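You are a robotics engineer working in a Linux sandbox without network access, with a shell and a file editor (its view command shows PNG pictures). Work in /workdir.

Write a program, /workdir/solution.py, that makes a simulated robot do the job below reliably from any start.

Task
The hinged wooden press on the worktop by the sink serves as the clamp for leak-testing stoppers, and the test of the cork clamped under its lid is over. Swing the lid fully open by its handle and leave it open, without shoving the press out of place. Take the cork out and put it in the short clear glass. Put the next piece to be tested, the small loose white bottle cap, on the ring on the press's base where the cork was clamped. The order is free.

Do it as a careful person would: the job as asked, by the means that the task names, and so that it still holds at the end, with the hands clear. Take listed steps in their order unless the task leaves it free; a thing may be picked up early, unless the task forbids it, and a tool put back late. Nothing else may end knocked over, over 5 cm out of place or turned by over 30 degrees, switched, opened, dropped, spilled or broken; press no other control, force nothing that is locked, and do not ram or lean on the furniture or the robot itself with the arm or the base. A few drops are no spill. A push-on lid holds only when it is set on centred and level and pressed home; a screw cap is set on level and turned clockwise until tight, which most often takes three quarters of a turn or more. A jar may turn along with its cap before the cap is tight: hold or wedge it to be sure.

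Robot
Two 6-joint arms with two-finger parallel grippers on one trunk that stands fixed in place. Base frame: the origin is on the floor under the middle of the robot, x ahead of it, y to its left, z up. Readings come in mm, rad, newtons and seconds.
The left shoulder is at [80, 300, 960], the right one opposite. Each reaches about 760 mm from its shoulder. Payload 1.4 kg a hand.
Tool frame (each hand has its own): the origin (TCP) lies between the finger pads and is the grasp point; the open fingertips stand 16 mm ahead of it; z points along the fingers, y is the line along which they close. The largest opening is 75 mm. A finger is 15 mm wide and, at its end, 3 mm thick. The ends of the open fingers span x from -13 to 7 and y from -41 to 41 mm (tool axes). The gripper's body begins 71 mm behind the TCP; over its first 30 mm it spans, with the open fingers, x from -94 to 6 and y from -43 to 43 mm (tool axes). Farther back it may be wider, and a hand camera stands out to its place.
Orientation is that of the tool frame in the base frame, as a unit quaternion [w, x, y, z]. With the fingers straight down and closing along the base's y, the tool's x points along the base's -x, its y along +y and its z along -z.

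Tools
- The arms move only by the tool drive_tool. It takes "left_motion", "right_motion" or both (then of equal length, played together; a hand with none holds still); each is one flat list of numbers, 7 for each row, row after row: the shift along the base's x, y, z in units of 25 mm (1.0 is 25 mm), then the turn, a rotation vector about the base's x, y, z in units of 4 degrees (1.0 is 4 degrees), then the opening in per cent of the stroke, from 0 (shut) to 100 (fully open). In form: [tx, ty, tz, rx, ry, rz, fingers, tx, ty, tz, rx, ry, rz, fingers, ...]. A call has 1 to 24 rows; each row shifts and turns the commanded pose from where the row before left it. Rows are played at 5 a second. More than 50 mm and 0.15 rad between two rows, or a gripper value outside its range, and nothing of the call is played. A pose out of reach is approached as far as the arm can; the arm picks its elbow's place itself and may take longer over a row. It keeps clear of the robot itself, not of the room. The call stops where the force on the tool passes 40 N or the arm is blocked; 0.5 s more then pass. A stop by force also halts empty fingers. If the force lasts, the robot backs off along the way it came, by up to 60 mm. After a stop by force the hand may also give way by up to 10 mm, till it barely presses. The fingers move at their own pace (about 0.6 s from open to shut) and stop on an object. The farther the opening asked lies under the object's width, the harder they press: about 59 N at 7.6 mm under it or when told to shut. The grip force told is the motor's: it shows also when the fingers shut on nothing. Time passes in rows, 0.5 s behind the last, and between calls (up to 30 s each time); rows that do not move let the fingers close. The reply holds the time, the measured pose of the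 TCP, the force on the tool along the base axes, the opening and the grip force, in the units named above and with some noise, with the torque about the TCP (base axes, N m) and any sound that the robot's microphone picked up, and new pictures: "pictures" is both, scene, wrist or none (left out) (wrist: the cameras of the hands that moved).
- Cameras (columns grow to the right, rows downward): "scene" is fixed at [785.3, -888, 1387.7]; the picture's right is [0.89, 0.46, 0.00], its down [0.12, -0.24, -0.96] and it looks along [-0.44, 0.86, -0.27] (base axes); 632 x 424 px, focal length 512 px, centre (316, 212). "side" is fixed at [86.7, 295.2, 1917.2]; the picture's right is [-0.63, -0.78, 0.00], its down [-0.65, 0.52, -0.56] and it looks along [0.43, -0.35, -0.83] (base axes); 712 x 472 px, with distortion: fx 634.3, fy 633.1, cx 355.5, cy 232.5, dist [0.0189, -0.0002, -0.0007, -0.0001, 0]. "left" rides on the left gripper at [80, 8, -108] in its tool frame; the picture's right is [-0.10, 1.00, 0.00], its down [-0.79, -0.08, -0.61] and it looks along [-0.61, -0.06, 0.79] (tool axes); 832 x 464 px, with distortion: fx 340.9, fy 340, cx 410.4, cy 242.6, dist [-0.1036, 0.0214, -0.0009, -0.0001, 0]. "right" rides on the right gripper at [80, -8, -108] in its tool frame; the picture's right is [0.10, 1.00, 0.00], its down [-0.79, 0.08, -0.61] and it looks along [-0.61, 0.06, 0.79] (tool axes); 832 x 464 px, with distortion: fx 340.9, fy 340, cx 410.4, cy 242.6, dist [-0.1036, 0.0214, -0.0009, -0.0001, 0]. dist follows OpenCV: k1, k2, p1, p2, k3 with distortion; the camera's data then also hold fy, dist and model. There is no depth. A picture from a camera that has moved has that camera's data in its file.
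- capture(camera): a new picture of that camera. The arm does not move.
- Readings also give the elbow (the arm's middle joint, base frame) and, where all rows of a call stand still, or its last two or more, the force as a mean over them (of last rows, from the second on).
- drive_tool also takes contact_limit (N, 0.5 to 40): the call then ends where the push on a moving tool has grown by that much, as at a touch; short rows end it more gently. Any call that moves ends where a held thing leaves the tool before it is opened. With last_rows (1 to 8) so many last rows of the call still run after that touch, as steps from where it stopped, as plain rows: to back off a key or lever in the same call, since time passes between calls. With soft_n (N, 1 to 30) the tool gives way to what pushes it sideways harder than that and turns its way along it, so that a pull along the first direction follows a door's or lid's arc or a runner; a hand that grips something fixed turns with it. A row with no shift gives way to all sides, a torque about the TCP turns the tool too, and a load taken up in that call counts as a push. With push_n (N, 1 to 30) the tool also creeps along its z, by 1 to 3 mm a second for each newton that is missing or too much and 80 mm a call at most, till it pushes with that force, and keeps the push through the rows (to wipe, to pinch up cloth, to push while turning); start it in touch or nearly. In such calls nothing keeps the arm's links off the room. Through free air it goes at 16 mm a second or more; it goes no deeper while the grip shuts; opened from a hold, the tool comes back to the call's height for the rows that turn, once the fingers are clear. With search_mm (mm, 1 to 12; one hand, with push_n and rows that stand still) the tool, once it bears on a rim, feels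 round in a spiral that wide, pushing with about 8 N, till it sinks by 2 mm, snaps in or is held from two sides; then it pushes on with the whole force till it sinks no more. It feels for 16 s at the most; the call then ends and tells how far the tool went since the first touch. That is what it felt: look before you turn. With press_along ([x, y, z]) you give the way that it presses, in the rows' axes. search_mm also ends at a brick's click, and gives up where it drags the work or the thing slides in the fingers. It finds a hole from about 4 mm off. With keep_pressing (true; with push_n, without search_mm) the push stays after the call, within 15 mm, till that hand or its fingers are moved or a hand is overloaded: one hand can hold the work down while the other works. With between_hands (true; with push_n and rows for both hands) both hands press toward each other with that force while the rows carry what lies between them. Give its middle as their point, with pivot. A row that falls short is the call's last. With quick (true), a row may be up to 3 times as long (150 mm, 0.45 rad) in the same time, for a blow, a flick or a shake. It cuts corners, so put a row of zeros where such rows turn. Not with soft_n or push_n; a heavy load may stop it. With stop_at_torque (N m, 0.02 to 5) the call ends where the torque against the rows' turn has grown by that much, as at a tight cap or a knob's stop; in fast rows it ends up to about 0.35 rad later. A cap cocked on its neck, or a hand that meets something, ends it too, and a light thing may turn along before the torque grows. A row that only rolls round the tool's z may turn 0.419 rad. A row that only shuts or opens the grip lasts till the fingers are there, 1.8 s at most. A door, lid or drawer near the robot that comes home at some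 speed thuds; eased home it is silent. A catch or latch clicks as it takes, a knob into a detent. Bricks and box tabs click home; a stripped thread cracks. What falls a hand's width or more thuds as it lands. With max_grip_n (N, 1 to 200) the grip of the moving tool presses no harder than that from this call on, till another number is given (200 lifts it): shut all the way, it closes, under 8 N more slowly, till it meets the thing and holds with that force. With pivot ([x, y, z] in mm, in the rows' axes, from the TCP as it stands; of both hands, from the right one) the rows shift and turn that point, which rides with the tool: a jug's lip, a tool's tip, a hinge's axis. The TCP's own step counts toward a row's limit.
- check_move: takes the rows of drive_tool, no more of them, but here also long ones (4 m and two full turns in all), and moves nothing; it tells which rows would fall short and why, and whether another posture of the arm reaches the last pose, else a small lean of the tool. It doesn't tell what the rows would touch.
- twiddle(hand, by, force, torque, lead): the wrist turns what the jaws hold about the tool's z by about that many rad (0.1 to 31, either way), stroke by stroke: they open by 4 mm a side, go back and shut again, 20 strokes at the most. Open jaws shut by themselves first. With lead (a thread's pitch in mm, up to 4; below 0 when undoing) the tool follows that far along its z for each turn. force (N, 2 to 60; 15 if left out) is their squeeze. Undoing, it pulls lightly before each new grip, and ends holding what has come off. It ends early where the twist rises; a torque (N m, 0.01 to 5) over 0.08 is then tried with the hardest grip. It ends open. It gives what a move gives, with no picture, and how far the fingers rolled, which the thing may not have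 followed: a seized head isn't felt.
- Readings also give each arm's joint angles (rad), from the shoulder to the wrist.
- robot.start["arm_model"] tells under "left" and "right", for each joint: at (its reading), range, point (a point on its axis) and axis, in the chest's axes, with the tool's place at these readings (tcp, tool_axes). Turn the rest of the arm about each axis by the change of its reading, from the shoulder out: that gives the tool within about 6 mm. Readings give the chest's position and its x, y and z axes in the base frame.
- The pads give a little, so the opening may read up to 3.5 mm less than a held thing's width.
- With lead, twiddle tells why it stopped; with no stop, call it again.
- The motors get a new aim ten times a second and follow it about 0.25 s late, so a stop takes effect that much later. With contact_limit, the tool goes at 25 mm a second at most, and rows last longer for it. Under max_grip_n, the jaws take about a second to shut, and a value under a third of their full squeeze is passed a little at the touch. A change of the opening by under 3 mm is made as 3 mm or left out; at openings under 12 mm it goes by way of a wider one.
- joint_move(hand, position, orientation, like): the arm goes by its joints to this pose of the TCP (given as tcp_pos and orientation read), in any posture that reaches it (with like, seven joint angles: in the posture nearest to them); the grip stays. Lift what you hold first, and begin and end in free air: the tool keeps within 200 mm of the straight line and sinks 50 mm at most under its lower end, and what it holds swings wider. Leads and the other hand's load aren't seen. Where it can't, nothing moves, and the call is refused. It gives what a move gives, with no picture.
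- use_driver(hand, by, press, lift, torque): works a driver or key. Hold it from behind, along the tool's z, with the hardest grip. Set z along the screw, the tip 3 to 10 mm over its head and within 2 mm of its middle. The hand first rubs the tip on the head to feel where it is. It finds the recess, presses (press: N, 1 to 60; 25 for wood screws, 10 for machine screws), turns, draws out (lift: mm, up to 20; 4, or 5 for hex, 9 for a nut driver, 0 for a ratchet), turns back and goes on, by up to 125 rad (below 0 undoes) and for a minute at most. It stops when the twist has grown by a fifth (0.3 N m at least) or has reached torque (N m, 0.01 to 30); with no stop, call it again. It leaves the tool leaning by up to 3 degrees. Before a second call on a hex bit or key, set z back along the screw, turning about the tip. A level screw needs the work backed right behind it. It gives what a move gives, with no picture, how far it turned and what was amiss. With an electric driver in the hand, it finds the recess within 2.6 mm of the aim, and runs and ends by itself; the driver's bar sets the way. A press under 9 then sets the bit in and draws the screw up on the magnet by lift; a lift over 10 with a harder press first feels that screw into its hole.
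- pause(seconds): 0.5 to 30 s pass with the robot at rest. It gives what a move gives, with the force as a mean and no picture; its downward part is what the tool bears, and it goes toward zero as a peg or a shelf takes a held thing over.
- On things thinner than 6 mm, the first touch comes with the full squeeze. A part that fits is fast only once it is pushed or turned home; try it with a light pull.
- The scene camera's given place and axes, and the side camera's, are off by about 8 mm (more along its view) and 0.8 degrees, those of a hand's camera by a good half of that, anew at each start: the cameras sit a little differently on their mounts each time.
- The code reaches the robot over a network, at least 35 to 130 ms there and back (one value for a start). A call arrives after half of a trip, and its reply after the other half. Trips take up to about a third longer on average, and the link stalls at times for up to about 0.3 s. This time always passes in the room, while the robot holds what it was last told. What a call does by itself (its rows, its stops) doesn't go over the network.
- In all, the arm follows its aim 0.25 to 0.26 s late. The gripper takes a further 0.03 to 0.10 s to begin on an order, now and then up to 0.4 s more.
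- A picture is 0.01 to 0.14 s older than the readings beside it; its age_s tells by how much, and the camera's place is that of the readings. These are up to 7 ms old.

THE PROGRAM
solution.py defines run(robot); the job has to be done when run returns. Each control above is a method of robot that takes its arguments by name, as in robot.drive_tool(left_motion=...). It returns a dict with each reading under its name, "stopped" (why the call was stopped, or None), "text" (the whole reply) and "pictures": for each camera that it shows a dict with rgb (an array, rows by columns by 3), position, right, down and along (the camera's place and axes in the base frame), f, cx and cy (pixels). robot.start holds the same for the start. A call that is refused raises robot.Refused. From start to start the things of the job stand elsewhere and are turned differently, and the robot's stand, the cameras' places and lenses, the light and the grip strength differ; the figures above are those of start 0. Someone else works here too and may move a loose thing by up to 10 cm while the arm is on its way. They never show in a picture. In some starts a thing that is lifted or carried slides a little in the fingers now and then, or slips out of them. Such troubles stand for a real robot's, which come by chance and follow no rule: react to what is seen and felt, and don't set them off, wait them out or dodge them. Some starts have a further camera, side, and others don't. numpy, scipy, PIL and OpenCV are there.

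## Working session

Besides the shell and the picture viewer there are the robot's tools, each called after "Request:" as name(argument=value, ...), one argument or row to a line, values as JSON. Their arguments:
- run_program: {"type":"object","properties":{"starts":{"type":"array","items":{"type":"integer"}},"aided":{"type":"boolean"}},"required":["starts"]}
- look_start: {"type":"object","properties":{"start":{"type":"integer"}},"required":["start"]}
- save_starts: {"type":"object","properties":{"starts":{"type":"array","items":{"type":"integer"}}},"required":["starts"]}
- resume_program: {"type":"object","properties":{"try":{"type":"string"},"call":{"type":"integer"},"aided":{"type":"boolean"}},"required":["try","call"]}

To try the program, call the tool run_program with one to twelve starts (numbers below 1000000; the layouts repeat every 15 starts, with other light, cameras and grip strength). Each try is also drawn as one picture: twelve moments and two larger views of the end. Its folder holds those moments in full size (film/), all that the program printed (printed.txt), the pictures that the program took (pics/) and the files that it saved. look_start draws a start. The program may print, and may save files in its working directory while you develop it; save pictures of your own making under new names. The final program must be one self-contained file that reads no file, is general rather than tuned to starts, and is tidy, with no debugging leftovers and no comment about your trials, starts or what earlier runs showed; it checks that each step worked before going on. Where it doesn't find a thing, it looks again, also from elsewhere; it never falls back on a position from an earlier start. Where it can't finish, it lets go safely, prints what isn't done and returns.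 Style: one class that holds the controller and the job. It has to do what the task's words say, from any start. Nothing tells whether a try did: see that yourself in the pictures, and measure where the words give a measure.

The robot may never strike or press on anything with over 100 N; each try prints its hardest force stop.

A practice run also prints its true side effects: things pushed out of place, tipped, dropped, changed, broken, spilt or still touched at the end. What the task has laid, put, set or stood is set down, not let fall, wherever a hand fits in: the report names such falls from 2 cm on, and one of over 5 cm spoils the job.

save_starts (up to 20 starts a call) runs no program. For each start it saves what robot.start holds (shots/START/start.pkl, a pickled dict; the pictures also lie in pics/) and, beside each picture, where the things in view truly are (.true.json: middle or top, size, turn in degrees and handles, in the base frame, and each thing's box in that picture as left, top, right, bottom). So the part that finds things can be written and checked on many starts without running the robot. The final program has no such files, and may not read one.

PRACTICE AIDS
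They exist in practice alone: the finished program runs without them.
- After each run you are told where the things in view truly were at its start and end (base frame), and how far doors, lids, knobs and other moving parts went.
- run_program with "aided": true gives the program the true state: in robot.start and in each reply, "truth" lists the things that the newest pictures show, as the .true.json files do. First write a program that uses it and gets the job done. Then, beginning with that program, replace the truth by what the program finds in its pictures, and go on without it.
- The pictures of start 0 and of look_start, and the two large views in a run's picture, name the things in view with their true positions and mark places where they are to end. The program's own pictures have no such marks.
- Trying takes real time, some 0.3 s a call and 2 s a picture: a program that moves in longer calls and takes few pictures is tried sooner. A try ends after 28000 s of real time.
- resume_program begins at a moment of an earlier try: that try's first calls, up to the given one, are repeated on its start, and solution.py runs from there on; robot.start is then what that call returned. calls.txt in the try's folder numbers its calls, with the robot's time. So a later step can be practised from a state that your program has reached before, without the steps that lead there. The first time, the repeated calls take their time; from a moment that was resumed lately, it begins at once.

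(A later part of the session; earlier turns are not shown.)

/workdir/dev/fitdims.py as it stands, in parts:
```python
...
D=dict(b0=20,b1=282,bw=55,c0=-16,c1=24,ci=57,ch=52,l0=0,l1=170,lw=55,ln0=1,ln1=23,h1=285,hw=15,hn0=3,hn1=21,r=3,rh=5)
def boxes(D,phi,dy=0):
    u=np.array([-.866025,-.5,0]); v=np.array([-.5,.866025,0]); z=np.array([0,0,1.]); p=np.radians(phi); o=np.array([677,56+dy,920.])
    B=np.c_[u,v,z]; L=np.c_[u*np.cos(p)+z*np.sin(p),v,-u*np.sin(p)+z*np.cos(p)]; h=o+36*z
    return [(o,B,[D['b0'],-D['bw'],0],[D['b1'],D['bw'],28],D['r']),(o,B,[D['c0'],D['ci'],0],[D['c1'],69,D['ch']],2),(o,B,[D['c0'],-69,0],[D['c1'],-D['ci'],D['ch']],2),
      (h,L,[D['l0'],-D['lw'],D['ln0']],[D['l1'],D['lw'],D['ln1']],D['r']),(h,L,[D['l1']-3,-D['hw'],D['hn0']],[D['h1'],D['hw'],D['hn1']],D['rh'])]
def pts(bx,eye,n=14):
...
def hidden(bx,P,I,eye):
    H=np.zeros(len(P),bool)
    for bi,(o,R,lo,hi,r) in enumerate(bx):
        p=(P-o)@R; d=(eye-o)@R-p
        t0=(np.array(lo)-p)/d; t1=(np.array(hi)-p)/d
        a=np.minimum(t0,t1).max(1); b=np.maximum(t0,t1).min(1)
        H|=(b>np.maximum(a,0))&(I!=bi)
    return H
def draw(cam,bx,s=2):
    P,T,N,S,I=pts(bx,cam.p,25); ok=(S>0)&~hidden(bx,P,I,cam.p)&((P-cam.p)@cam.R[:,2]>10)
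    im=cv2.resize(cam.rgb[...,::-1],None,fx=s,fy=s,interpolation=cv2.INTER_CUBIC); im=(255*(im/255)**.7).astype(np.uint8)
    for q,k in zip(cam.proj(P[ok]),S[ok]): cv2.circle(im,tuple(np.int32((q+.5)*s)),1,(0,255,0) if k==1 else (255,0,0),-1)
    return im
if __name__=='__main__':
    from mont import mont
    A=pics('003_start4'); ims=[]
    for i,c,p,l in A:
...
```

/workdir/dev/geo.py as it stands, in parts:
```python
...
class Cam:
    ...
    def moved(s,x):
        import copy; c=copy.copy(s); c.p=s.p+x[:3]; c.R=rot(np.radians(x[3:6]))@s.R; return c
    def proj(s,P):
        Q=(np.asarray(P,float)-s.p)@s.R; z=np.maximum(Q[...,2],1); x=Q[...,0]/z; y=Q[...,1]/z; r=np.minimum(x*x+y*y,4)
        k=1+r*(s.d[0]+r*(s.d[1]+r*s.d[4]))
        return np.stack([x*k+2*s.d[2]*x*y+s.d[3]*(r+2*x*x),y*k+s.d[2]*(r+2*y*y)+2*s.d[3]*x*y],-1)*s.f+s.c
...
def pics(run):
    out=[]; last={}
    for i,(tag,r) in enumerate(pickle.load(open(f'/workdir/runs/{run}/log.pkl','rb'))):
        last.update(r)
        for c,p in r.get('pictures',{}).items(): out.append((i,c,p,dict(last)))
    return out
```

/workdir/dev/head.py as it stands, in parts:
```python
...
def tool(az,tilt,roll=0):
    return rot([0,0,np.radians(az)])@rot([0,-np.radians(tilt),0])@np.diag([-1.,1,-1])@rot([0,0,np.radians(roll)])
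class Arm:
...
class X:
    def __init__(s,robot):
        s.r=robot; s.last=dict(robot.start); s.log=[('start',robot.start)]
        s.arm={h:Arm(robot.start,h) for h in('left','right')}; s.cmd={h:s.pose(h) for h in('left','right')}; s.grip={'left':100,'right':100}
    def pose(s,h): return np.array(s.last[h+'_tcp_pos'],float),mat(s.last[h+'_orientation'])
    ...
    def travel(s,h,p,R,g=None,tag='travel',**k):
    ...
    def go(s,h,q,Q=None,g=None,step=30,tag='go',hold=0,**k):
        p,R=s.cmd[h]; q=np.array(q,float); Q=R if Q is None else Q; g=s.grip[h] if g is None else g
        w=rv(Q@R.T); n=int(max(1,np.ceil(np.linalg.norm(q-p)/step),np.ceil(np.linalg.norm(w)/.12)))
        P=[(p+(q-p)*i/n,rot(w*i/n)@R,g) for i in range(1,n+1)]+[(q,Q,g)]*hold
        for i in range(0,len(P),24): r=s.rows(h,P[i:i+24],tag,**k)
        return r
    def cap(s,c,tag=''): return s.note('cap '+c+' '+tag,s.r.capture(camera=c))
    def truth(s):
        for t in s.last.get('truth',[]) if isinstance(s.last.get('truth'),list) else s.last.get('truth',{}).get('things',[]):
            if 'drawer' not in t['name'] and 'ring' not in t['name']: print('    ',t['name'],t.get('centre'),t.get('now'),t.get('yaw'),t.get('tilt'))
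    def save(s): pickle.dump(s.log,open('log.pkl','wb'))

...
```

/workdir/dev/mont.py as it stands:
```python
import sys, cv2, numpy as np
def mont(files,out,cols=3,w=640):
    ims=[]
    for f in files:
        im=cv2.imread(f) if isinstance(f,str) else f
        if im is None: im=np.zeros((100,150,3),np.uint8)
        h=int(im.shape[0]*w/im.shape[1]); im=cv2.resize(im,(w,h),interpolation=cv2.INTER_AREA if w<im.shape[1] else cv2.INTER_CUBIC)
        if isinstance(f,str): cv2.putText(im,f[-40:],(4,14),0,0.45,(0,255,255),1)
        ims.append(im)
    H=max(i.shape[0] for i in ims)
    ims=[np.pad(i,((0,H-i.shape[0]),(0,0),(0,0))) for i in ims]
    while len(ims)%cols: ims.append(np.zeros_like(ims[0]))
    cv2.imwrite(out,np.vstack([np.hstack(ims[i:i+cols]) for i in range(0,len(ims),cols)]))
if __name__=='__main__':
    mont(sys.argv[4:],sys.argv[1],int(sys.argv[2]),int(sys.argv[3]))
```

View /workdir/dev/m1.png

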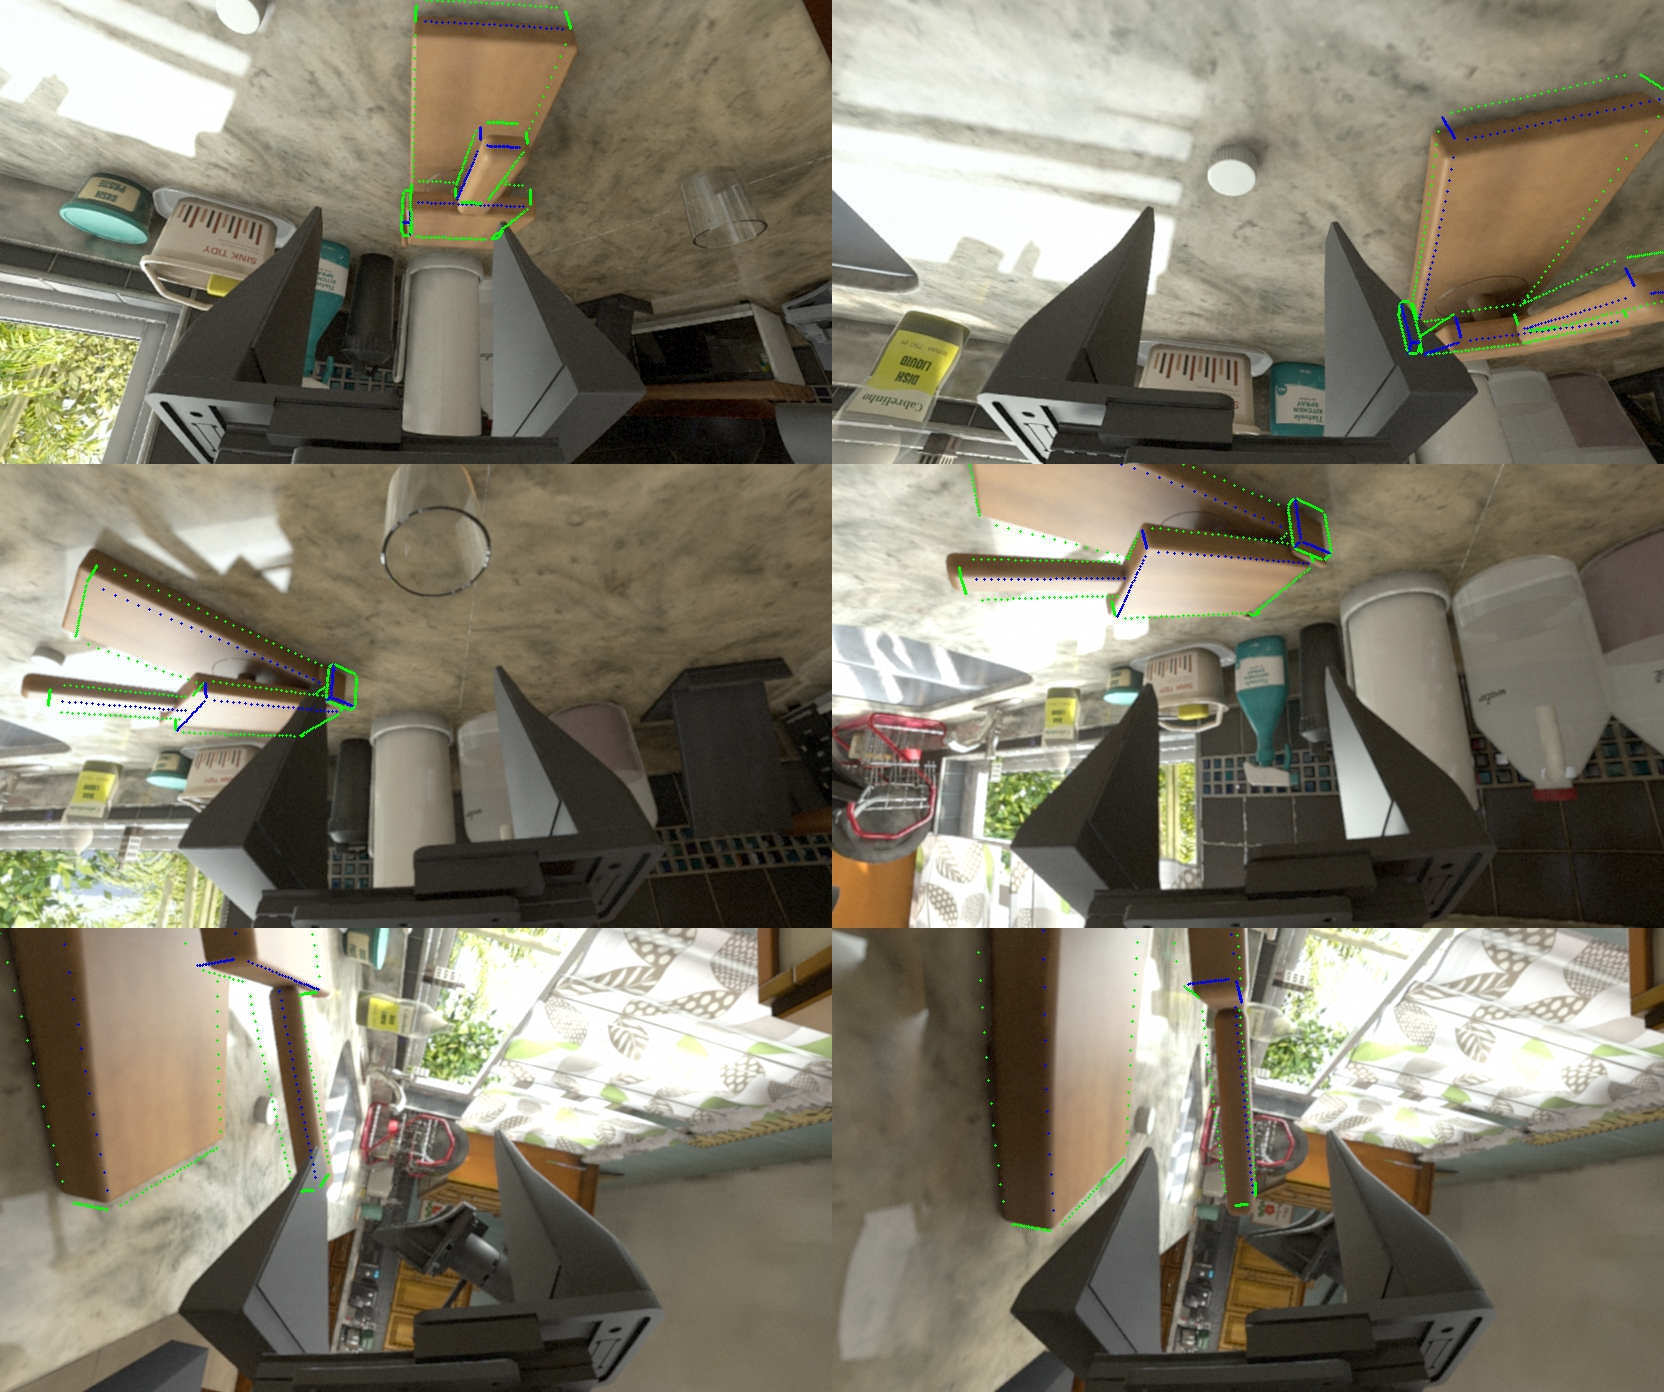

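```bash
cd /workdir/dev; cat > fit2.py <<'E'
from fitdims import *
from mont import mont
def samp(img,uv):
    return cv2.remap(img,uv[...,0].astype(np.float32),uv[...,1].astype(np.float32),cv2.INTER_LINEAR,borderMode=cv2.BORDER_REPLICATE)
def edges(cam,bx,kind):
    P,T,N,S,I=pts(bx,cam.p); ok=(S==1)&~hidden(bx,P,I,cam.p)&((P-cam.p)@cam.R[:,2]>15)
    q=cam.proj(P); t=cam.proj(P+T*.5)-q; t/=np.linalg.norm(t,axis=1)[:,None]+1e-9; n=np.c_[t[:,1],-t[:,0]]
    n*=np.sign(((cam.proj(P+N*.5)-q)*n).sum(1))[:,None]
    h,w=cam.rgb.shape[:2]; ok&=(q[:,0]>4)&(q[:,0]<w-5)&(q[:,1]>4)&(q[:,1]<h-5)
    back=hidden(bx,P+(P-cam.p)*3,I,P[0]*0+cam.p)
    return ok,q,n,back
def prep(cam):
    f=cv2.GaussianBlur(cam.rgb.astype(np.float32),(0,0),.8); return f,np.log((f[...,0]+8)/(f[...,1]+8))
def match(cam,bx,W):
    f,w=prep(cam); ok,q,n,back=edges(cam,bx,0); ok&=~back
    s=np.arange(-W-3,W+3.01,.5); t=np.c_[n[:,1],-n[:,0]]
    U=q[:,None]+n[:,None]*s[None,:,None]
    pw=sum(samp(w,U+t[:,None]*k) for k in(-2,0,2))/3; pf=sum(samp(f,U+t[:,None]*k) for k in(-2,0,2))/3
    c=np.minimum(pw[:,:-12]-pw[:,12:],.2); g=np.linalg.norm(pf[:,5:-7]-pf[:,7:-5],axis=2)/(pf[:,6:-6].mean(2)+30)
    sc=np.maximum(c-.03,0)*np.sqrt(g); j=sc.argmax(1); ok&=(sc.max(1)>.008)&(j>0)&(j<sc.shape[1]-1)
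    return ok,q+n*s[6:-6][j][:,None],n
def coarse(cam,bx):
    f,w=prep(cam); best=None
    ok,q,n,back=edges(cam,bx,0); ok&=~back; P=pts(bx,cam.p)[0][ok]; n=n[ok]
    for a in np.arange(-6,6.1,.5):
        for b in np.arange(-6,6.1,.5):
            x=np.r_[0,0,0,cam.R@[a,b,0]]; q=cam.moved(x).proj(P)
            s=np.clip(samp(w,(q-4*n)[None])-samp(w,(q+4*n)[None]),-.15,.15).sum()
            if best is None or s>best[0]: best=(s,x)
    return best[1]
def fitpose(c,bx,x=None):
    x=coarse(c,bx) if x is None else x
    for W in(12,8,5,3,3):
        ok,m,n=match(c.moved(x),bx,W); P=pts(bx,c.moved(x).p)[0][ok]
        x=least_squares(lambda x:np.r_[((c.moved(x).proj(P)-m[ok])*n[ok]).sum(1),x[:3]/8,x[3:]/4],x,loss='cauchy',f_scale=W/3).x
    return x,ok.sum(),np.median(np.abs(((c.moved(x).proj(P)-m[ok])*n[ok]).sum(1)))
if __name__=='__main__':
    V=[(Cam(p),14.5) for i,c,p,l in pics('003_start4') if (i,c) in((3,'right'),(5,'right'),(10,'left'),(12,'left'),(14,'left'),(8,'left'),(0,'scene'),(0,'side'))]
    V+=[(Cam(p),112) for i,c,p,l in pics('003_start4') if (i,c) in((46,'scene'),)]
    for k in(0,1,3,6,7,15):
        s=pickle.load(open(f'../shots/{k}/start.pkl','rb'))
        V+=[(Cam(s['pictures'][c]),14.5) for c in('scene','side')]
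    X=[fitpose(c,boxes(D,f))[0] for c,f in V]; keys=[k for k in D if k not in('b1','c0')]; d0=np.array([D[k] for k in keys],float); d=d0.copy()
    for W in(6,4,3,2.5,2):
        DD={**D,**dict(zip(keys,d))}; M=[match(c.moved(x),boxes(DD,f),W) for (c,f),x in zip(V,X)]
        def res(z):
            DD={**D,**dict(zip(keys,z[:len(keys)]))}; out=[(z[:len(keys)]-d0)/10]
            for k,((c,f),(ok,m,n)) in enumerate(zip(V,M)):
                x=z[len(keys)+6*k:][:6]; P=pts(boxes(DD,f),c.moved(X[k]).p)[0][ok]
                out+=[((c.moved(x).proj(P)-m[ok])*n[ok]).sum(1),x[:3]/8,x[3:]/4]
            return np.concatenate(out)
        from scipy.sparse import lil_matrix
        nr=len(keys)+sum(m[0].sum()+6 for m in M); Sp=lil_matrix((nr,len(keys)+6*len(V))); Sp[:,:len(keys)]=1; a=len(keys)
        for k,m in enumerate(M): b=a+m[0].sum()+6; Sp[a:b,len(keys)+6*k:len(keys)+6*k+6]=1; a=b
        z=least_squares(res,np.r_[d,np.concatenate(X)],loss='cauchy',f_scale=W/4,jac_sparsity=Sp,max_nfev=12,x_scale='jac').x
        d=z[:len(keys)]; X=list(z[len(keys):].reshape(-1,6)); print(W,{k:round(float(v),1) for k,v in zip(keys,d)})
    for x,m in zip(X,M): print(x,m[0].sum())
    DD={**D,**dict(zip(keys,d))}
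    mont([draw(c.moved(x),boxes(DD,f),1) for (c,f),x in list(zip(V,X))[2:8]],'m1.png',2,832)
E
time python3 fit2.py
```

```text
6 {'b0': 12.0, 'bw': 56.2, 'c1': 25.5, 'ci': 59.8, 'ch': 51.0, 'l0': 2.5, 'l1': 169.7, 'lw': 58.0, 'ln0': 0.9, 'ln1': 21.8, 'h1': 286.2, 'hw': 14.6, 'hn0': 3.3, 'hn1': 20.8, 'r': 2.9, 'rh': 4.7}
4 {'b0': 12.5, 'bw': 56.6, 'c1': 25.5, 'ci': 62.7, 'ch': 51.1, 'l0': 2.8, 'l1': 169.6, 'lw': 59.1, 'ln0': 1.0, 'ln1': 21.2, 'h1': 286.5, 'hw': 14.6, 'hn0': 3.3, 'hn1': 20.7, 'r': 2.9, 'rh': 4.2}
3 {'b0': 13.9, 'bw': 56.8, 'c1': 25.5, 'ci': 62.7, 'ch': 51.0, 'l0': 2.9, 'l1': 169.7, 'lw': 59.6, 'ln0': 1.0, 'ln1': 20.8, 'h1': 286.7, 'hw': 14.5, 'hn0': 3.2, 'hn1': 20.8, 'r': 2.9, 'rh': 4.1}
2.5 {'b0': 13.6, 'bw': 57.0, 'c1': 25.4, 'ci': 62.7, 'ch': 50.9, 'l0': 2.7, 'l1': 169.7, 'lw': 59.7, 'ln0': 1.2, 'ln1': 20.7, 'h1': 286.8, 'hw': 14.6, 'hn0': 3.2, 'hn1': 20.8, 'r': 3.0, 'rh': 4.3}
2 {'b0': 13.5, 'bw': 57.0, 'c1': 25.5, 'ci': 62.7, 'ch': 50.9, 'l0': 2.7, 'l1': 169.8, 'lw': 59.7, 'ln0': 1.1, 'ln1': 20.7, 'h1': 286.9, 'hw': 14.7, 'hn0': 3.2, 'hn1': 20.8, 'r': 3.2, 'rh': 4.4}
[ 29.1  -5.6 -16.3   1.    1.1   1.7] 224
[10.5  2.9  5.5  0.4  1.2  0.3] 205
[ -2.1 -12.7 -34.8   3.8  -0.4  -0.3] 110
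[-1.3 -1.  -3.8 -0.5  1.3  0.4] 76
[0.  0.6 9.7 0.5 0.8 2.1] 123
[ -9.6  -7.  -10.4  -1.9  -0.2   4. ] 135
[13.8  0.  -9.7 -2.   6.  -1. ] 56
[-0.3  1.6 -1.6 -1.3  3.6  1.3] 89
[-28.3   5.    4.3  -0.3  -0.3  -1. ] 219
[ 30.1 -13.4   3.6   0.4   1.5  -0.1] 212
[ 1.9 95.1 -8.4 -5.1  1.1 -0.2] 210
[16.4  8.1 -0.4  0.3  0.9  0.6] 208
[ 16.1  53.3 -43.7  -3.4   0.9   0. ] 196
[ 34.1   5.1 -28.5   0.6   1.2   0.8] 221
[ 57.7  -4.5 -14.    0.1   3.7   0.7] 225
[ 49.2 -12.9  -9.5   1.4   2.8   0.2] 209
[-0.1 37.9 -5.3 -1.  -0.3  0.4] 164
[ -4.8  -7.3 -14.    0.2   0.2  -1.6] 223
[17.9 -0.8 -8.6 -0.5  1.1 -0.5] 216
[ 1.9  0.1  3.5 -0.5 -0.1 -1.2] 177
[  7.8 103.3 -38.9  -6.2   0.3  -0.7] 216
real	0m58.421s
user	0m58.397s
sys	0m0.120s
```

View /workdir/dev/m1.png

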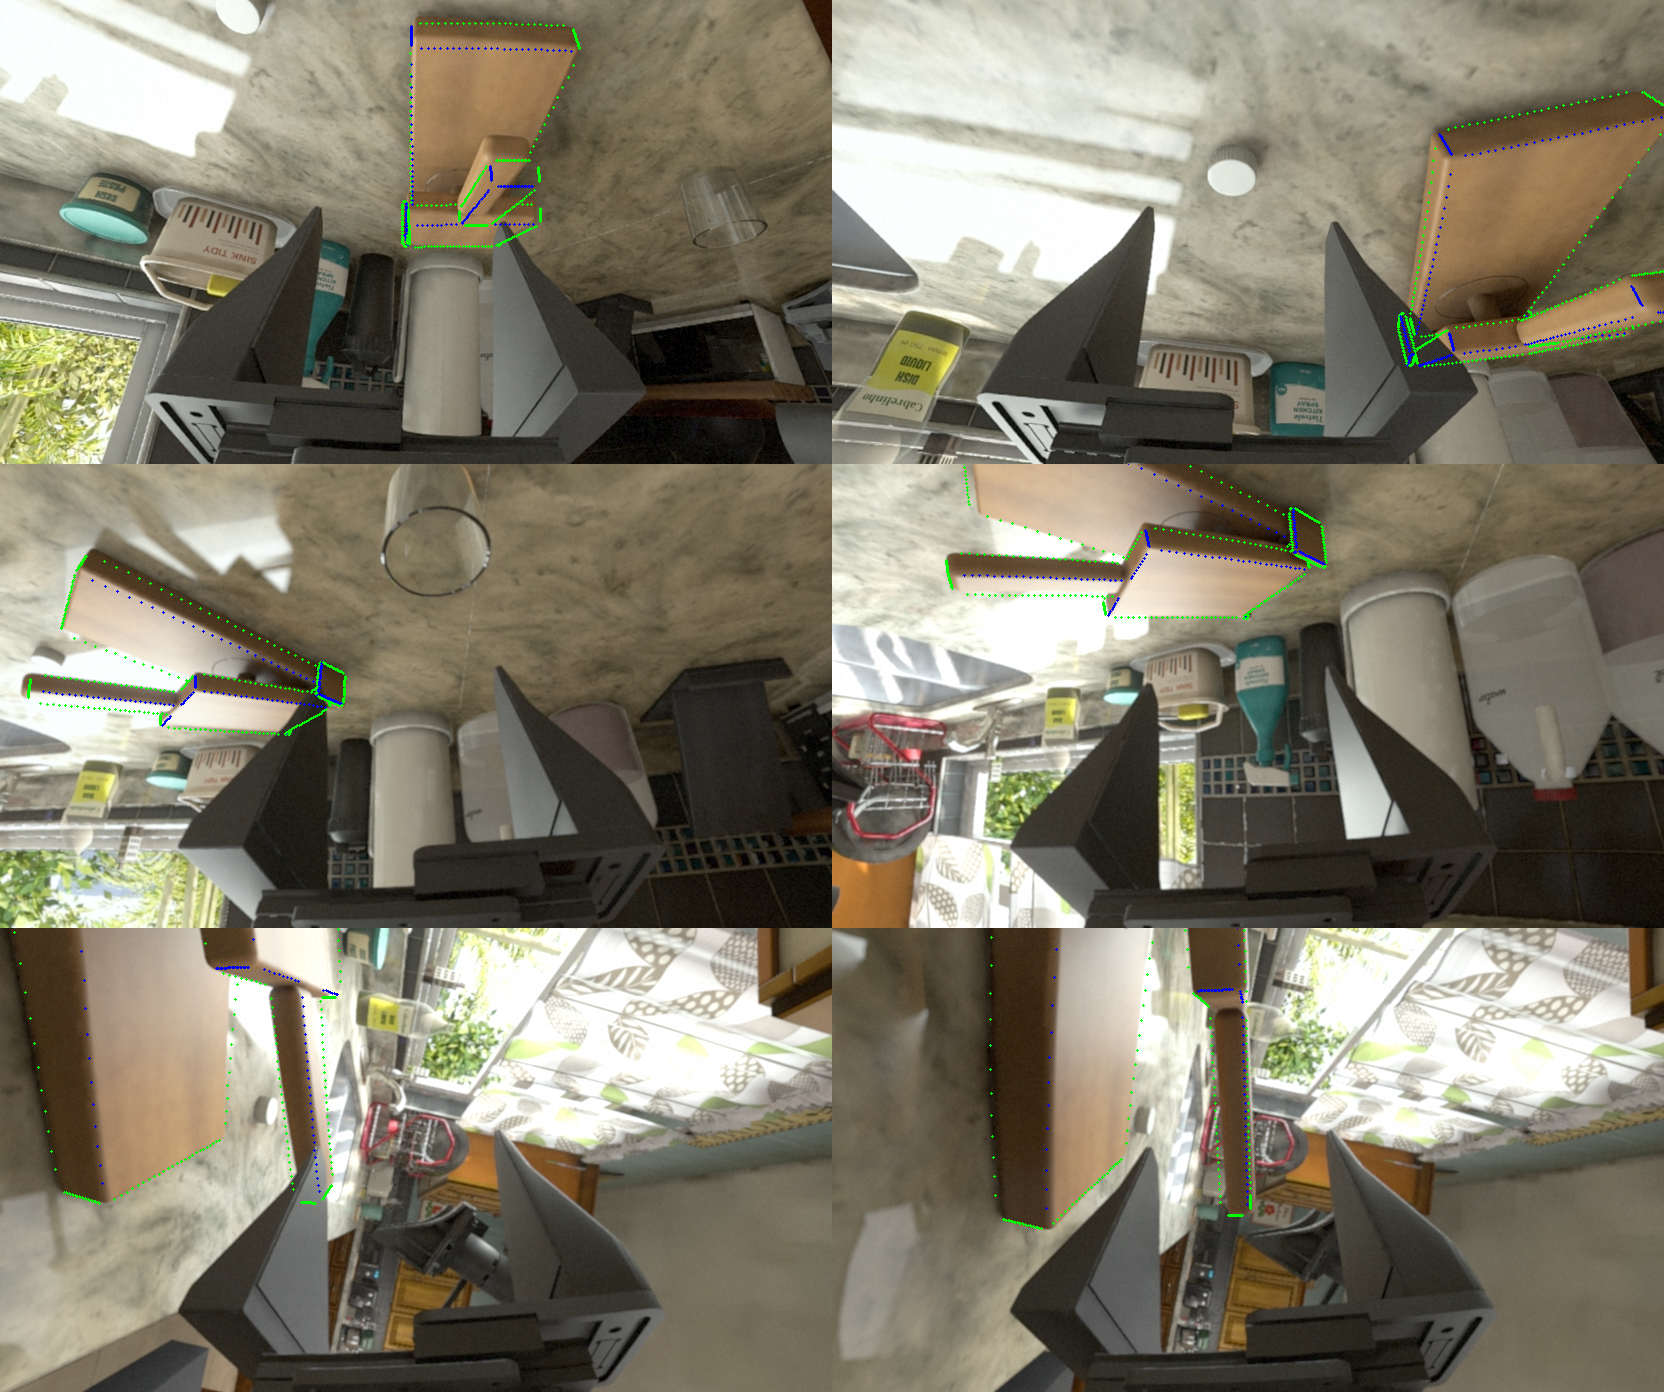

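```bash
cd /workdir; python3 - <<'E'
h=open('dev/head.py').read()
a=h.index("    def truth(s):"); b=h.index("    def save(s)")
h=h[:a]+'''    def truth(s,names=('bottle cork','lid','rum glass','plantain press','plantain press lid')):
        T={t['name']:t for t in s.last.get('truth',[]) if t['name'] in names and t['centre'][0]<800}
        print('    ',' | '.join(f"{k} {t['centre']} {t.get('now',t.get('tilt'))}" for k,t in T.items())); return T
'''+h[b:]
h=h.replace("Arm(robot.start,h)","Arm(robot.start if 'arm_model' in robot.start else pickle.load(open('/workdir/shots/0/start.pkl','rb')),h)")
open('dev/head.py','w').write(h)
E
cat dev/head.py > solution.py; cat >> solution.py <<'E'
def run(robot):
    print(robot.start.keys())
    if 'left_tcp_pos' not in robot.start: robot.start.update(robot.pause(seconds=.5))
    x=X(robot)
    try:
        ck=np.array([597,10,967.]); R=tool(-28,45); z=R[:,2]
        x.travel('left',[560,90,1150],tool(-25,65))
        x.travel('left',ck-z*160,tool(-28,36)); x.cap('left')
        x.go('left',ck-z*90,R); x.cap('left')
        x.go('left',ck-z*50,R); x.cap('left')
        x.go('left',ck,R,step=10); x.cap('left'); x.cap('scene')
        x.go('left',ck,R,g=0,max_grip_n=15,hold=4); x.cap('left'); x.truth()
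        x.go('left',ck+[0,0,30],R,step=10); x.cap('left'); x.truth()
        gl=np.array([427,268,0.])
        x.go('left',ck-z*140); x.travel('left',gl+[-20,0,1080],tool(-5,25)); x.cap('left')
        x.go('left',gl+[0,0,1030]); x.cap('left'); x.truth()
        for h in(990,975,965,955,948):
            x.go('left',gl+[0,0,h],step=8); x.cap('left'); x.cap('scene'); x.truth()
        x.go('left',gl+[0,0,950],g=42,hold=3); x.cap('left'); x.truth()
        x.go('left',gl+[0,0,1060],step=15); x.cap('left'); x.truth()
        x.travel('left',[330,330,1100],tool(0,20))
        cp=np.array([520,-250,934.]); R=tool(6,42); z=R[:,2]
        x.travel('right',cp-z*100+[30,0,20],tool(6,20)); x.cap('right')
        x.go('right',cp-z*90,R); x.cap('right')
        x.go('right',cp-z*45,R); x.cap('right')
        x.go('right',cp+[0,0,4],R,step=10); x.cap('right'); x.cap('scene')
        x.go('right',cp+[0,0,-12],R,step=4,contact_limit=6); x.cap('right'); x.cap('scene')
        p,_=x.cmd['right']; x.go('right',p+[0,0,2],g=0,max_grip_n=15,hold=4); x.cap('right'); x.truth()
        x.go('right',p+[-20,0,80]); x.cap('right'); x.truth()
        rg=np.array([597,10,962.]); R=tool(30,46); z=R[:,2]
        x.travel('right',rg-z*140,tool(30,38)); x.cap('right')
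        x.go('right',rg-z*70,R); x.cap('right')
        x.go('right',rg+[0,0,20],R); x.cap('right'); x.truth()
        x.go('right',rg+[0,0,-12],R,step=4,contact_limit=6); x.cap('right'); x.cap('scene'); x.truth()
        p,_=x.cmd['right']; x.go('right',p,g=70,hold=4); x.cap('right'); x.truth()
        x.go('right',p-z*100); x.cap('right'); x.truth()
    finally: x.save()
E
```

```text
(no output)
```

Request:
resume_program(
  try="003_start4",
  call=44,
  aided=true,
)

```text
start 4: the program ran to its end; ended at 87 s after 68 calls; force stops 0; side effects: none; picture: runs/004_start4/film.png
truly, at the start (base frame, mm): plantain press lid middle [591.0, 6.0, 994.0], turned to 14.5 degrees (shut 0.0, open 112.0); bottle cork middle [597.0, 10.0, 963.0], turned -90.0 degrees; rum glass middle [427.0, 268.0, 958.0], turned -54.0 degrees; lid middle [520.0, -250.0, 928.0], turned -90.0 degrees; ring on the plantain press top [597.0, 10.0, 948.0], turned 120.0 degrees; cutlery cupboard left drawer middle [519.0, 230.0, 765.0], slid to 0.0 (shut 0.0, open 420.0); plantain press middle [562.0, -11.0, 948.0], turned -60.0 degrees
truly, at the end (base frame, mm): plantain press lid middle [720.0, 81.0, 1050.0], turned to 112.0 degrees (shut 0.0, open 112.0); bottle cork middle [427.0, 263.0, 944.0], turned -66.0 degrees; rum glass middle [427.0, 267.0, 958.0], turned -56.0 degrees; lid middle [520.0, -250.0, 928.0], turned -90.0 degrees; ring on the plantain press top [597.0, 10.0, 948.0], turned 120.0 degrees; plantain press middle [562.0, -10.0, 948.0], turned -60.0 degrees; spray bottle middle [915.0, -55.0, 1054.0], turned -90.0 degrees; paper towel roll middle [865.0, 179.0, 1079.0], turned -105.0 degrees; spray bottle trigger middle [915.0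, -20.0, 1143.0], turned to -0.0 degrees (shut 0.0, open 20.0); paper towel holder middle [866.0, 176.0, 1065.0], turned -78.0 degrees; shaker bottle middle [922.0, 52.0, 1008.0], turned -30.0 degrees; lid middle [922.0, 52.0, 1110.0], turned -30.0 degrees; scouring sponge middle [895.0, -198.0, 991.0]; sink caddy middle [902.0, -228.0, 998.0], turned -90.0 degrees; drip tray middle [900.0, -228.0, 927.0], turned -90.0 degrees
truly, parts that move: plantain press lid turns from 0 (shut) to 112 (open) degrees: 14.5 at the start, 14.5 to 112 on the way, 112 at the end; cutlery cupboard left drawer slides from 0 (shut) to 420 (open) mm: 0 at the start, 0 to 0 on the way, 0 at the end; cutlery cupboard right drawer slides from 0 (shut) to 420 (open) mm: 0 at the start, 0 to 0 on the way, 0 at the end; spray bottle trigger turns from 0 (shut) to 20 (open) degrees: -0 at the start, -0 to -0 on the way, -0 at the end
opped in row 4 (right hand): the force on the tool changed by as much as was asked; the commanded pose now lies on the row's line, as far along as the tool got
go right t 75.0 pos [ 517.8 -250.3  940.2] err [-1.7  0.1 -1.4] [-0.2  0.6 -0.3] F [-2.5, 0.9, -0.5] open 52.4 0.1 stop None
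     plantain press lid [720.0, 81.0, 1050.0] 112.0 | bottle cork [427.0, 263.0, 944.0] 0 | rum glass [427.0, 267.0, 958.0] 0 | lid [520.0, -250.0, 928.0] 0 | plantain press [562.0, -10.0, 948.0] 0
go right t 77.2 pos [ 498.6 -251.2 1014.6] err [-0.9 -0.8 -5. ] [-0.1  1.4 -0.1] F [0.2, 0.3, -1.3] open 19.4 0.0 stop None
     plantain press lid [720.0, 81.0, 1050.0] 112.0 | bottle cork [427.0, 263.0, 944.0] 0 | rum glass [427.0, 267.0, 958.0] 0 | lid [520.0, -250.0, 928.0] 0 | plantain press [562.0, -10.0, 948.0] 0
travel right t 79.4 pos [ 509.   -40.6 1063.5] err [-0.8 -0.2  4.3] [ 0.2  0.1 -0.3] F [-3.6, -2.7, -3.0] open 0.0 26.1 stop None
go right t 80.7 pos [ 551.1  -15.7 1016.5] err [-2.3 -0.5  5.9] [-0.1  0.5 -0.4] F [-6.5, -3.6, -2.1] open 0.0 26.2 stop None
go right t 81.8 pos [596.7  11.2 989.7] err [-0.3  1.2  7.7] [ 0.2 -0.  -0.2] F [-11.9, -6.5, -3.2] open 0.0 26.1 stop None
     plantain press lid [720.0, 81.0, 1050.0] 112.0 | bottle cork [427.0, 263.0, 944.0] 0 | rum glass [427.0, 267.0, 958.0] 0 | lid [520.0, -250.0, 928.0] 0 | plantain press [562.0, -10.0, 948.0] 0
go right t 83.0 pos [596.2  11.  993.3] err [-0.8  1.  43.3] [ 0.2 -0.1 -0.2] F [-4.5, -3.5, -2.5] open 0.0 26.1 stop stopped in row 2 (right hand): the force on the tool changed by as much as was asked; the commanded pose now lies on the row's line, as far along as the tool got
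     plantain press lid [720.0, 81.0, 1050.0] 112.0 | bottle cork [427.0, 263.0, 944.0] 0 | rum glass [427.0, 267.0, 958.0] 0 | lid [520.0, -250.0, 928.0] 0 | plantain press [562.0, -10.0, 948.0] 0
go right t 85.6 pos [596.4  10.7 993.1] err [ 0.2 -0.3 -0.2] [ 0.   0.  -0.1] F [1.8, 0.3, 0.8] open 52.2 0.0 stop None
     plantain press lid [720.0, 81.0, 1050.0] 112.0 | bottle cork [427.0, 263.0, 944.0] 0 | rum glass [427.0, 267.0, 958.0] 0 | lid [520.0, -250.0, 928.0] 0 | plantain press [562.0, -10.0, 948.0] 0
go right t 87.1 pos [ 535.9  -24.1 1054.1] err [ 2.   0.9 -8.7] [-0.7  1.1 -0. ] F [3.1, 1.4, 1.8] open 52.2 0.1 stop None
     plantain press lid [720.0, 81.0, 1050.0] 112.0 | bottle cork [427.0, 263.0, 944.0] 0 | rum glass [427.0, 267.0, 958.0] 0 | lid [520.0, -250.0, 928.0] 0 | plantain press [562.0, -10.0, 948.0] 0
```

```bash
cd /workdir/runs/004_start4; sed -e 's/plantain press lid [^|]*| //' -e 's/| plantain press.*//' -e 's/stopped in row.*/STOP/' printed.txt | cut -c1-150 | head -42;  python3 ../../dev/mont.py ../../dev/m1.png 3 560 $(ls pics/*_left.png | grep -v 000_ | tail -15) 
```

```text
dict_keys(['stopped', 'text', 'time_s', 'left_tcp_pos', 'left_orientation', 'left_ft_force', 'left_ft_torque', 'left_opening', 'left_grip_force', 'lef
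travel left t 36.3 pos [ 558.6   91.6 1147.4] err [-1.4  1.6 -2.6] [-0.3  0.8 -0.5] F [0.3, 0.7, -2.3] open 75.0 0.1 stop None
travel left t 37.7 pos [ 493.2   65.9 1089.2] err [-3.9  2.8  9.1] [-0.6 -0.3 -0.4] F [-2.3, 2.9, -1.8] open 75.0 0.0 stop None
go left t 39.0 pos [ 537.7   42.5 1032.3] err [-3.1  2.6  1.7] [-0.1  0.8 -0.3] F [-2.9, 1.0, -1.9] open 75.0 0.1 stop None
go left t 40.1 pos [ 559.4   31.6 1009.3] err [-6.4  5.   6.9] [-0.2  0.4 -0.3] F [-10.4, 5.4, -4.7] open 75.0 0.0 stop None
go left t 41.8 pos [592.   13.3 976.6] err [-5.   3.3  9.6] [-0.4 -0.  -0.4] F [-8.9, 4.6, -3.6] open 75.0 0.1 stop None
go left t 47.2 pos [593.   13.1 973.5] err [-4.   3.1  6.5] [-0.6 -0.1 -0.3] F [-4.8, 1.8, -0.8] open 21.9 15.7 stop None
     bottle cork [597.0, 9.0, 963.0] 1 | rum glass [427.0, 268.0, 958.0] 0 | lid [520.0, -250.0, 928.0] 0 
go left t 48.7 pos [ 592.5   13.1 1007.5] err [-4.5  3.1 10.5] [-0.7 -0.5 -0.3] F [-10.4, 6.0, -4.3] open 21.9 16.0 stop None
     bottle cork [597.0, 9.0, 998.0] 1 | rum glass [427.0, 268.0, 958.0] 0 | lid [520.0, -250.0, 928.0] 0 
go left t 50.4 pos [ 509.9   57.8 1069.7] err [0.3 1.3 3.7] [-0.6 -0.2 -0.3] F [6.2, -3.8, 2.5] open 21.9 15.9 stop None
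travel left t 52.6 pos [ 407.   269.4 1085. ] err [0.  1.4 5. ] [-0.5 -0.3 -0.2] F [6.1, -1.2, 3.4] open 21.9 16.1 stop None
go left t 53.7 pos [ 422.4  269.5 1040.5] err [-4.6  1.5 10.5] [-0.4 -0.7 -0. ] F [-2.5, -0.8, 0.0] open 21.9 15.8 stop None
     bottle cork [425.0, 268.0, 1030.0] 19 | rum glass [427.0, 268.0, 958.0] 0 | lid [520.0, -250.0, 928.0] 0 
go left t 55.4 pos [422.9 269.7 994.5] err [-4.1  1.7  4.5] [-0.4  0.4 -0.1] F [4.5, -1.4, 1.8] open 21.9 16.1 stop None
     bottle cork [426.0, 268.0, 984.0] 20 | rum glass [427.0, 268.0, 958.0] 0 | lid [520.0, -250.0, 928.0] 0 
go left t 56.6 pos [423.6 269.5 980.7] err [-3.4  1.5  5.7] [-0.4  0.4 -0.1] F [4.3, -1.1, 1.7] open 21.9 15.5 stop None
     bottle cork [426.0, 268.0, 970.0] 20 | rum glass [427.0, 268.0, 958.0] 0 | lid [520.0, -250.0, 928.0] 0 
go left t 57.8 pos [425.8 269.4 972.4] err [-1.2  1.4  7.4] [-0.4 -0.4 -0. ] F [4.6, -0.4, 2.1] open 21.9 16.1 stop None
     bottle cork [429.0, 268.0, 962.0] 19 | rum glass [427.0, 268.0, 958.0] 0 | lid [520.0, -250.0, 928.0] 0 
go left t 59.1 pos [429.1 268.4 968.8] err [ 2.1  0.4 13.8] [-0.7 -1.7 -0.2] F [2.7, -0.6, 3.9] open 21.9 15.9 stop None
     bottle cork [432.0, 266.0, 959.0] 18 | rum glass [427.0, 269.0, 958.0] 0 | lid [520.0, -250.0, 928.0] 0 
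go left t 60.1 pos [430.8 267.8 967.7] err [ 3.8 -0.2 19.7] [-0.9 -2.4 -0.2] F [4.9, -0.8, 7.6] open 21.9 15.8 stop None
     bottle cork [434.0, 266.0, 958.0] 17 | rum glass [427.0, 268.0, 958.0] 0 | lid [520.0, -250.0, 928.0] 0 
go left t 61.7 pos [432.4 268.2 970.2] err [ 5.4  0.2 20.2] [-0.8 -3.2 -0.3] F [2.1, -1.0, 6.2] open 26.4 0.0 stop None
     bottle cork [428.0, 264.0, 944.0] 1 | rum glass [427.0, 268.0, 958.0] 1 | lid [520.0, -250.0, 928.0] 0 
go left t 64.1 pos [ 422.3  268.8 1067.2] err [-4.7  0.8  7.2] [-0.3 -0.6 -0.5] F [-6.7, 0.7, -6.7] open 32.0 0.0 stop None
     bottle cork [427.0, 263.0, 944.0] 0 | rum glass [427.0, 267.0, 958.0] 0 | lid [520.0, -250.0, 928.0] 0 
travel left t 65.6 pos [ 329.4  332.  1107.6] err [-0.6  2.   7.6] [-0.2 -0.7 -0. ] F [-0.2, 0.5, -1.2] open 32.0 0.1 stop None
travel right t 67.0 pos [ 477.8 -256.8 1032. ] err [-5.7  0.2  3.7] [ 0.8 -0.1  0.3] F [-8.5, -2.0, -4.6] open 75.0 0.1 stop None
go right t 68.5 pos [ 459.2 -256.7 1001.5] err [-0.9 -0.4  0.6] [0.3 0.1 0.4] F [2.6, -1.0, -0.3] open 75.0 0.1 stop None
go right t 69.7 pos [ 487.3 -253.8  973.6] err [-2.8 -0.7  6.2] [ 0.4 -0.6  0.5] F [-4.0, -1.1, -0.6] open 75.0 0.0 stop None
go right t 71.5 pos [ 514.3 -250.8  940.5] err [-5.7 -0.8  2.5] [ 0.3 -0.   0.5] F [-1.6, -0.2, -0.4] open 75.0 0.1 stop None
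go right t 73.2 pos [ 519.5 -250.4  939.6] err [-0.5 -0.4 17.6] [ 0.4 -1.2  0.5] F [-3.2, 0.8, -1.2] open 75.0 0.1 stop STOP
go right t 75.0 pos [ 517.8 -250.3  940.2] err [-1.7  0.1 -1.4] [-0.2  0.6 -0.3] F [-2.5, 0.9, -0.5] open 52.4 0.1 stop None
     bottle cork [427.0, 263.0, 944.0] 0 | rum glass [427.0, 267.0, 958.0] 0 | lid [520.0, -250.0, 928.0] 0 
go right t 77.2 pos [ 498.6 -251.2 1014.6] err [-0.9 -0.8 -5. ] [-0.1  1.4 -0.1] F [0.2, 0.3, -1.3] open 19.4 0.0 stop None
     bottle cork [427.0, 263.0, 944.0] 0 | rum glass [427.0, 267.0, 958.0] 0 | lid [520.0, -250.0, 928.0] 0 
travel right t 79.4 pos [ 509.   -40.6 1063.5] err [-0.8 -0.2  4.3] [ 0.2  0.1 -0.3] F [-3.6, -2.7, -3.0] open 0.0 26.1 stop None
go right t 80.7 pos [ 551.1  -15.7 1016.5] err [-2.3 -0.5  5.9] [-0.1  0.5 -0.4] F [-6.5, -3.6, -2.1] open 0.0 26.2 stop None
go right t 81.8 pos [596.7  11.2 989.7] err [-0.3  1.2  7.7] [ 0.2 -0.  -0.2] F [-11.9, -6.5, -3.2] open 0.0 26.1 stop None
     bottle cork [427.0, 263.0, 944.0] 0 | rum glass [427.0, 267.0, 958.0] 0 | lid [520.0, -250.0, 928.0] 0 
```

View /workdir/dev/m1.png

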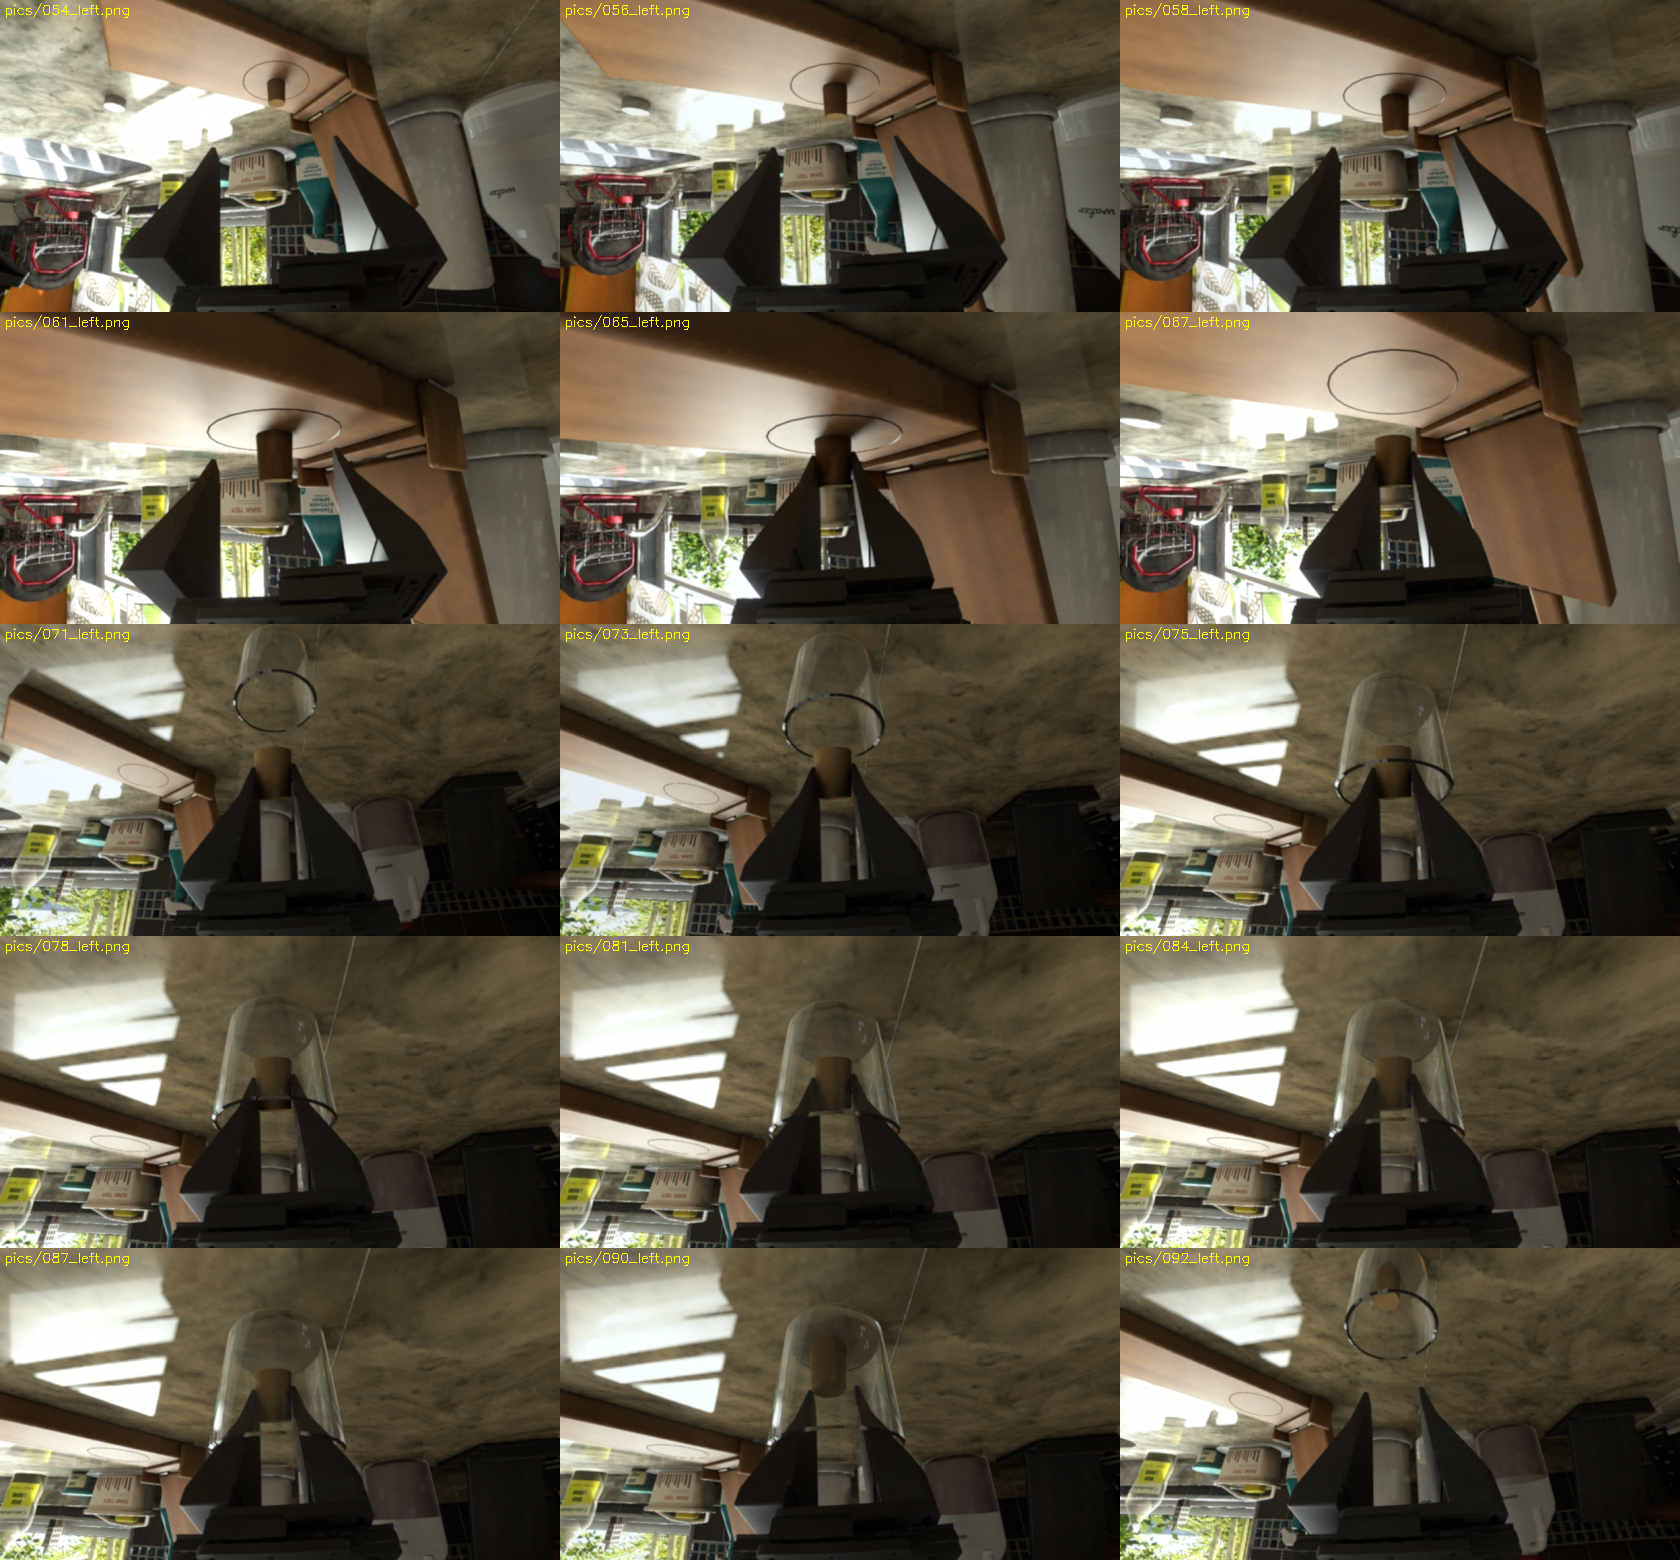

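```bash
cd /workdir/runs/004_start4; python3 ../../dev/mont.py ../../dev/m1.png 3 560 $(ls pics/*_right.png | grep -v 000_ | tail -13 | head -10) $(ls pics/*_scene.png | tail -3 | head -2) 
```

```text
(no output)
```

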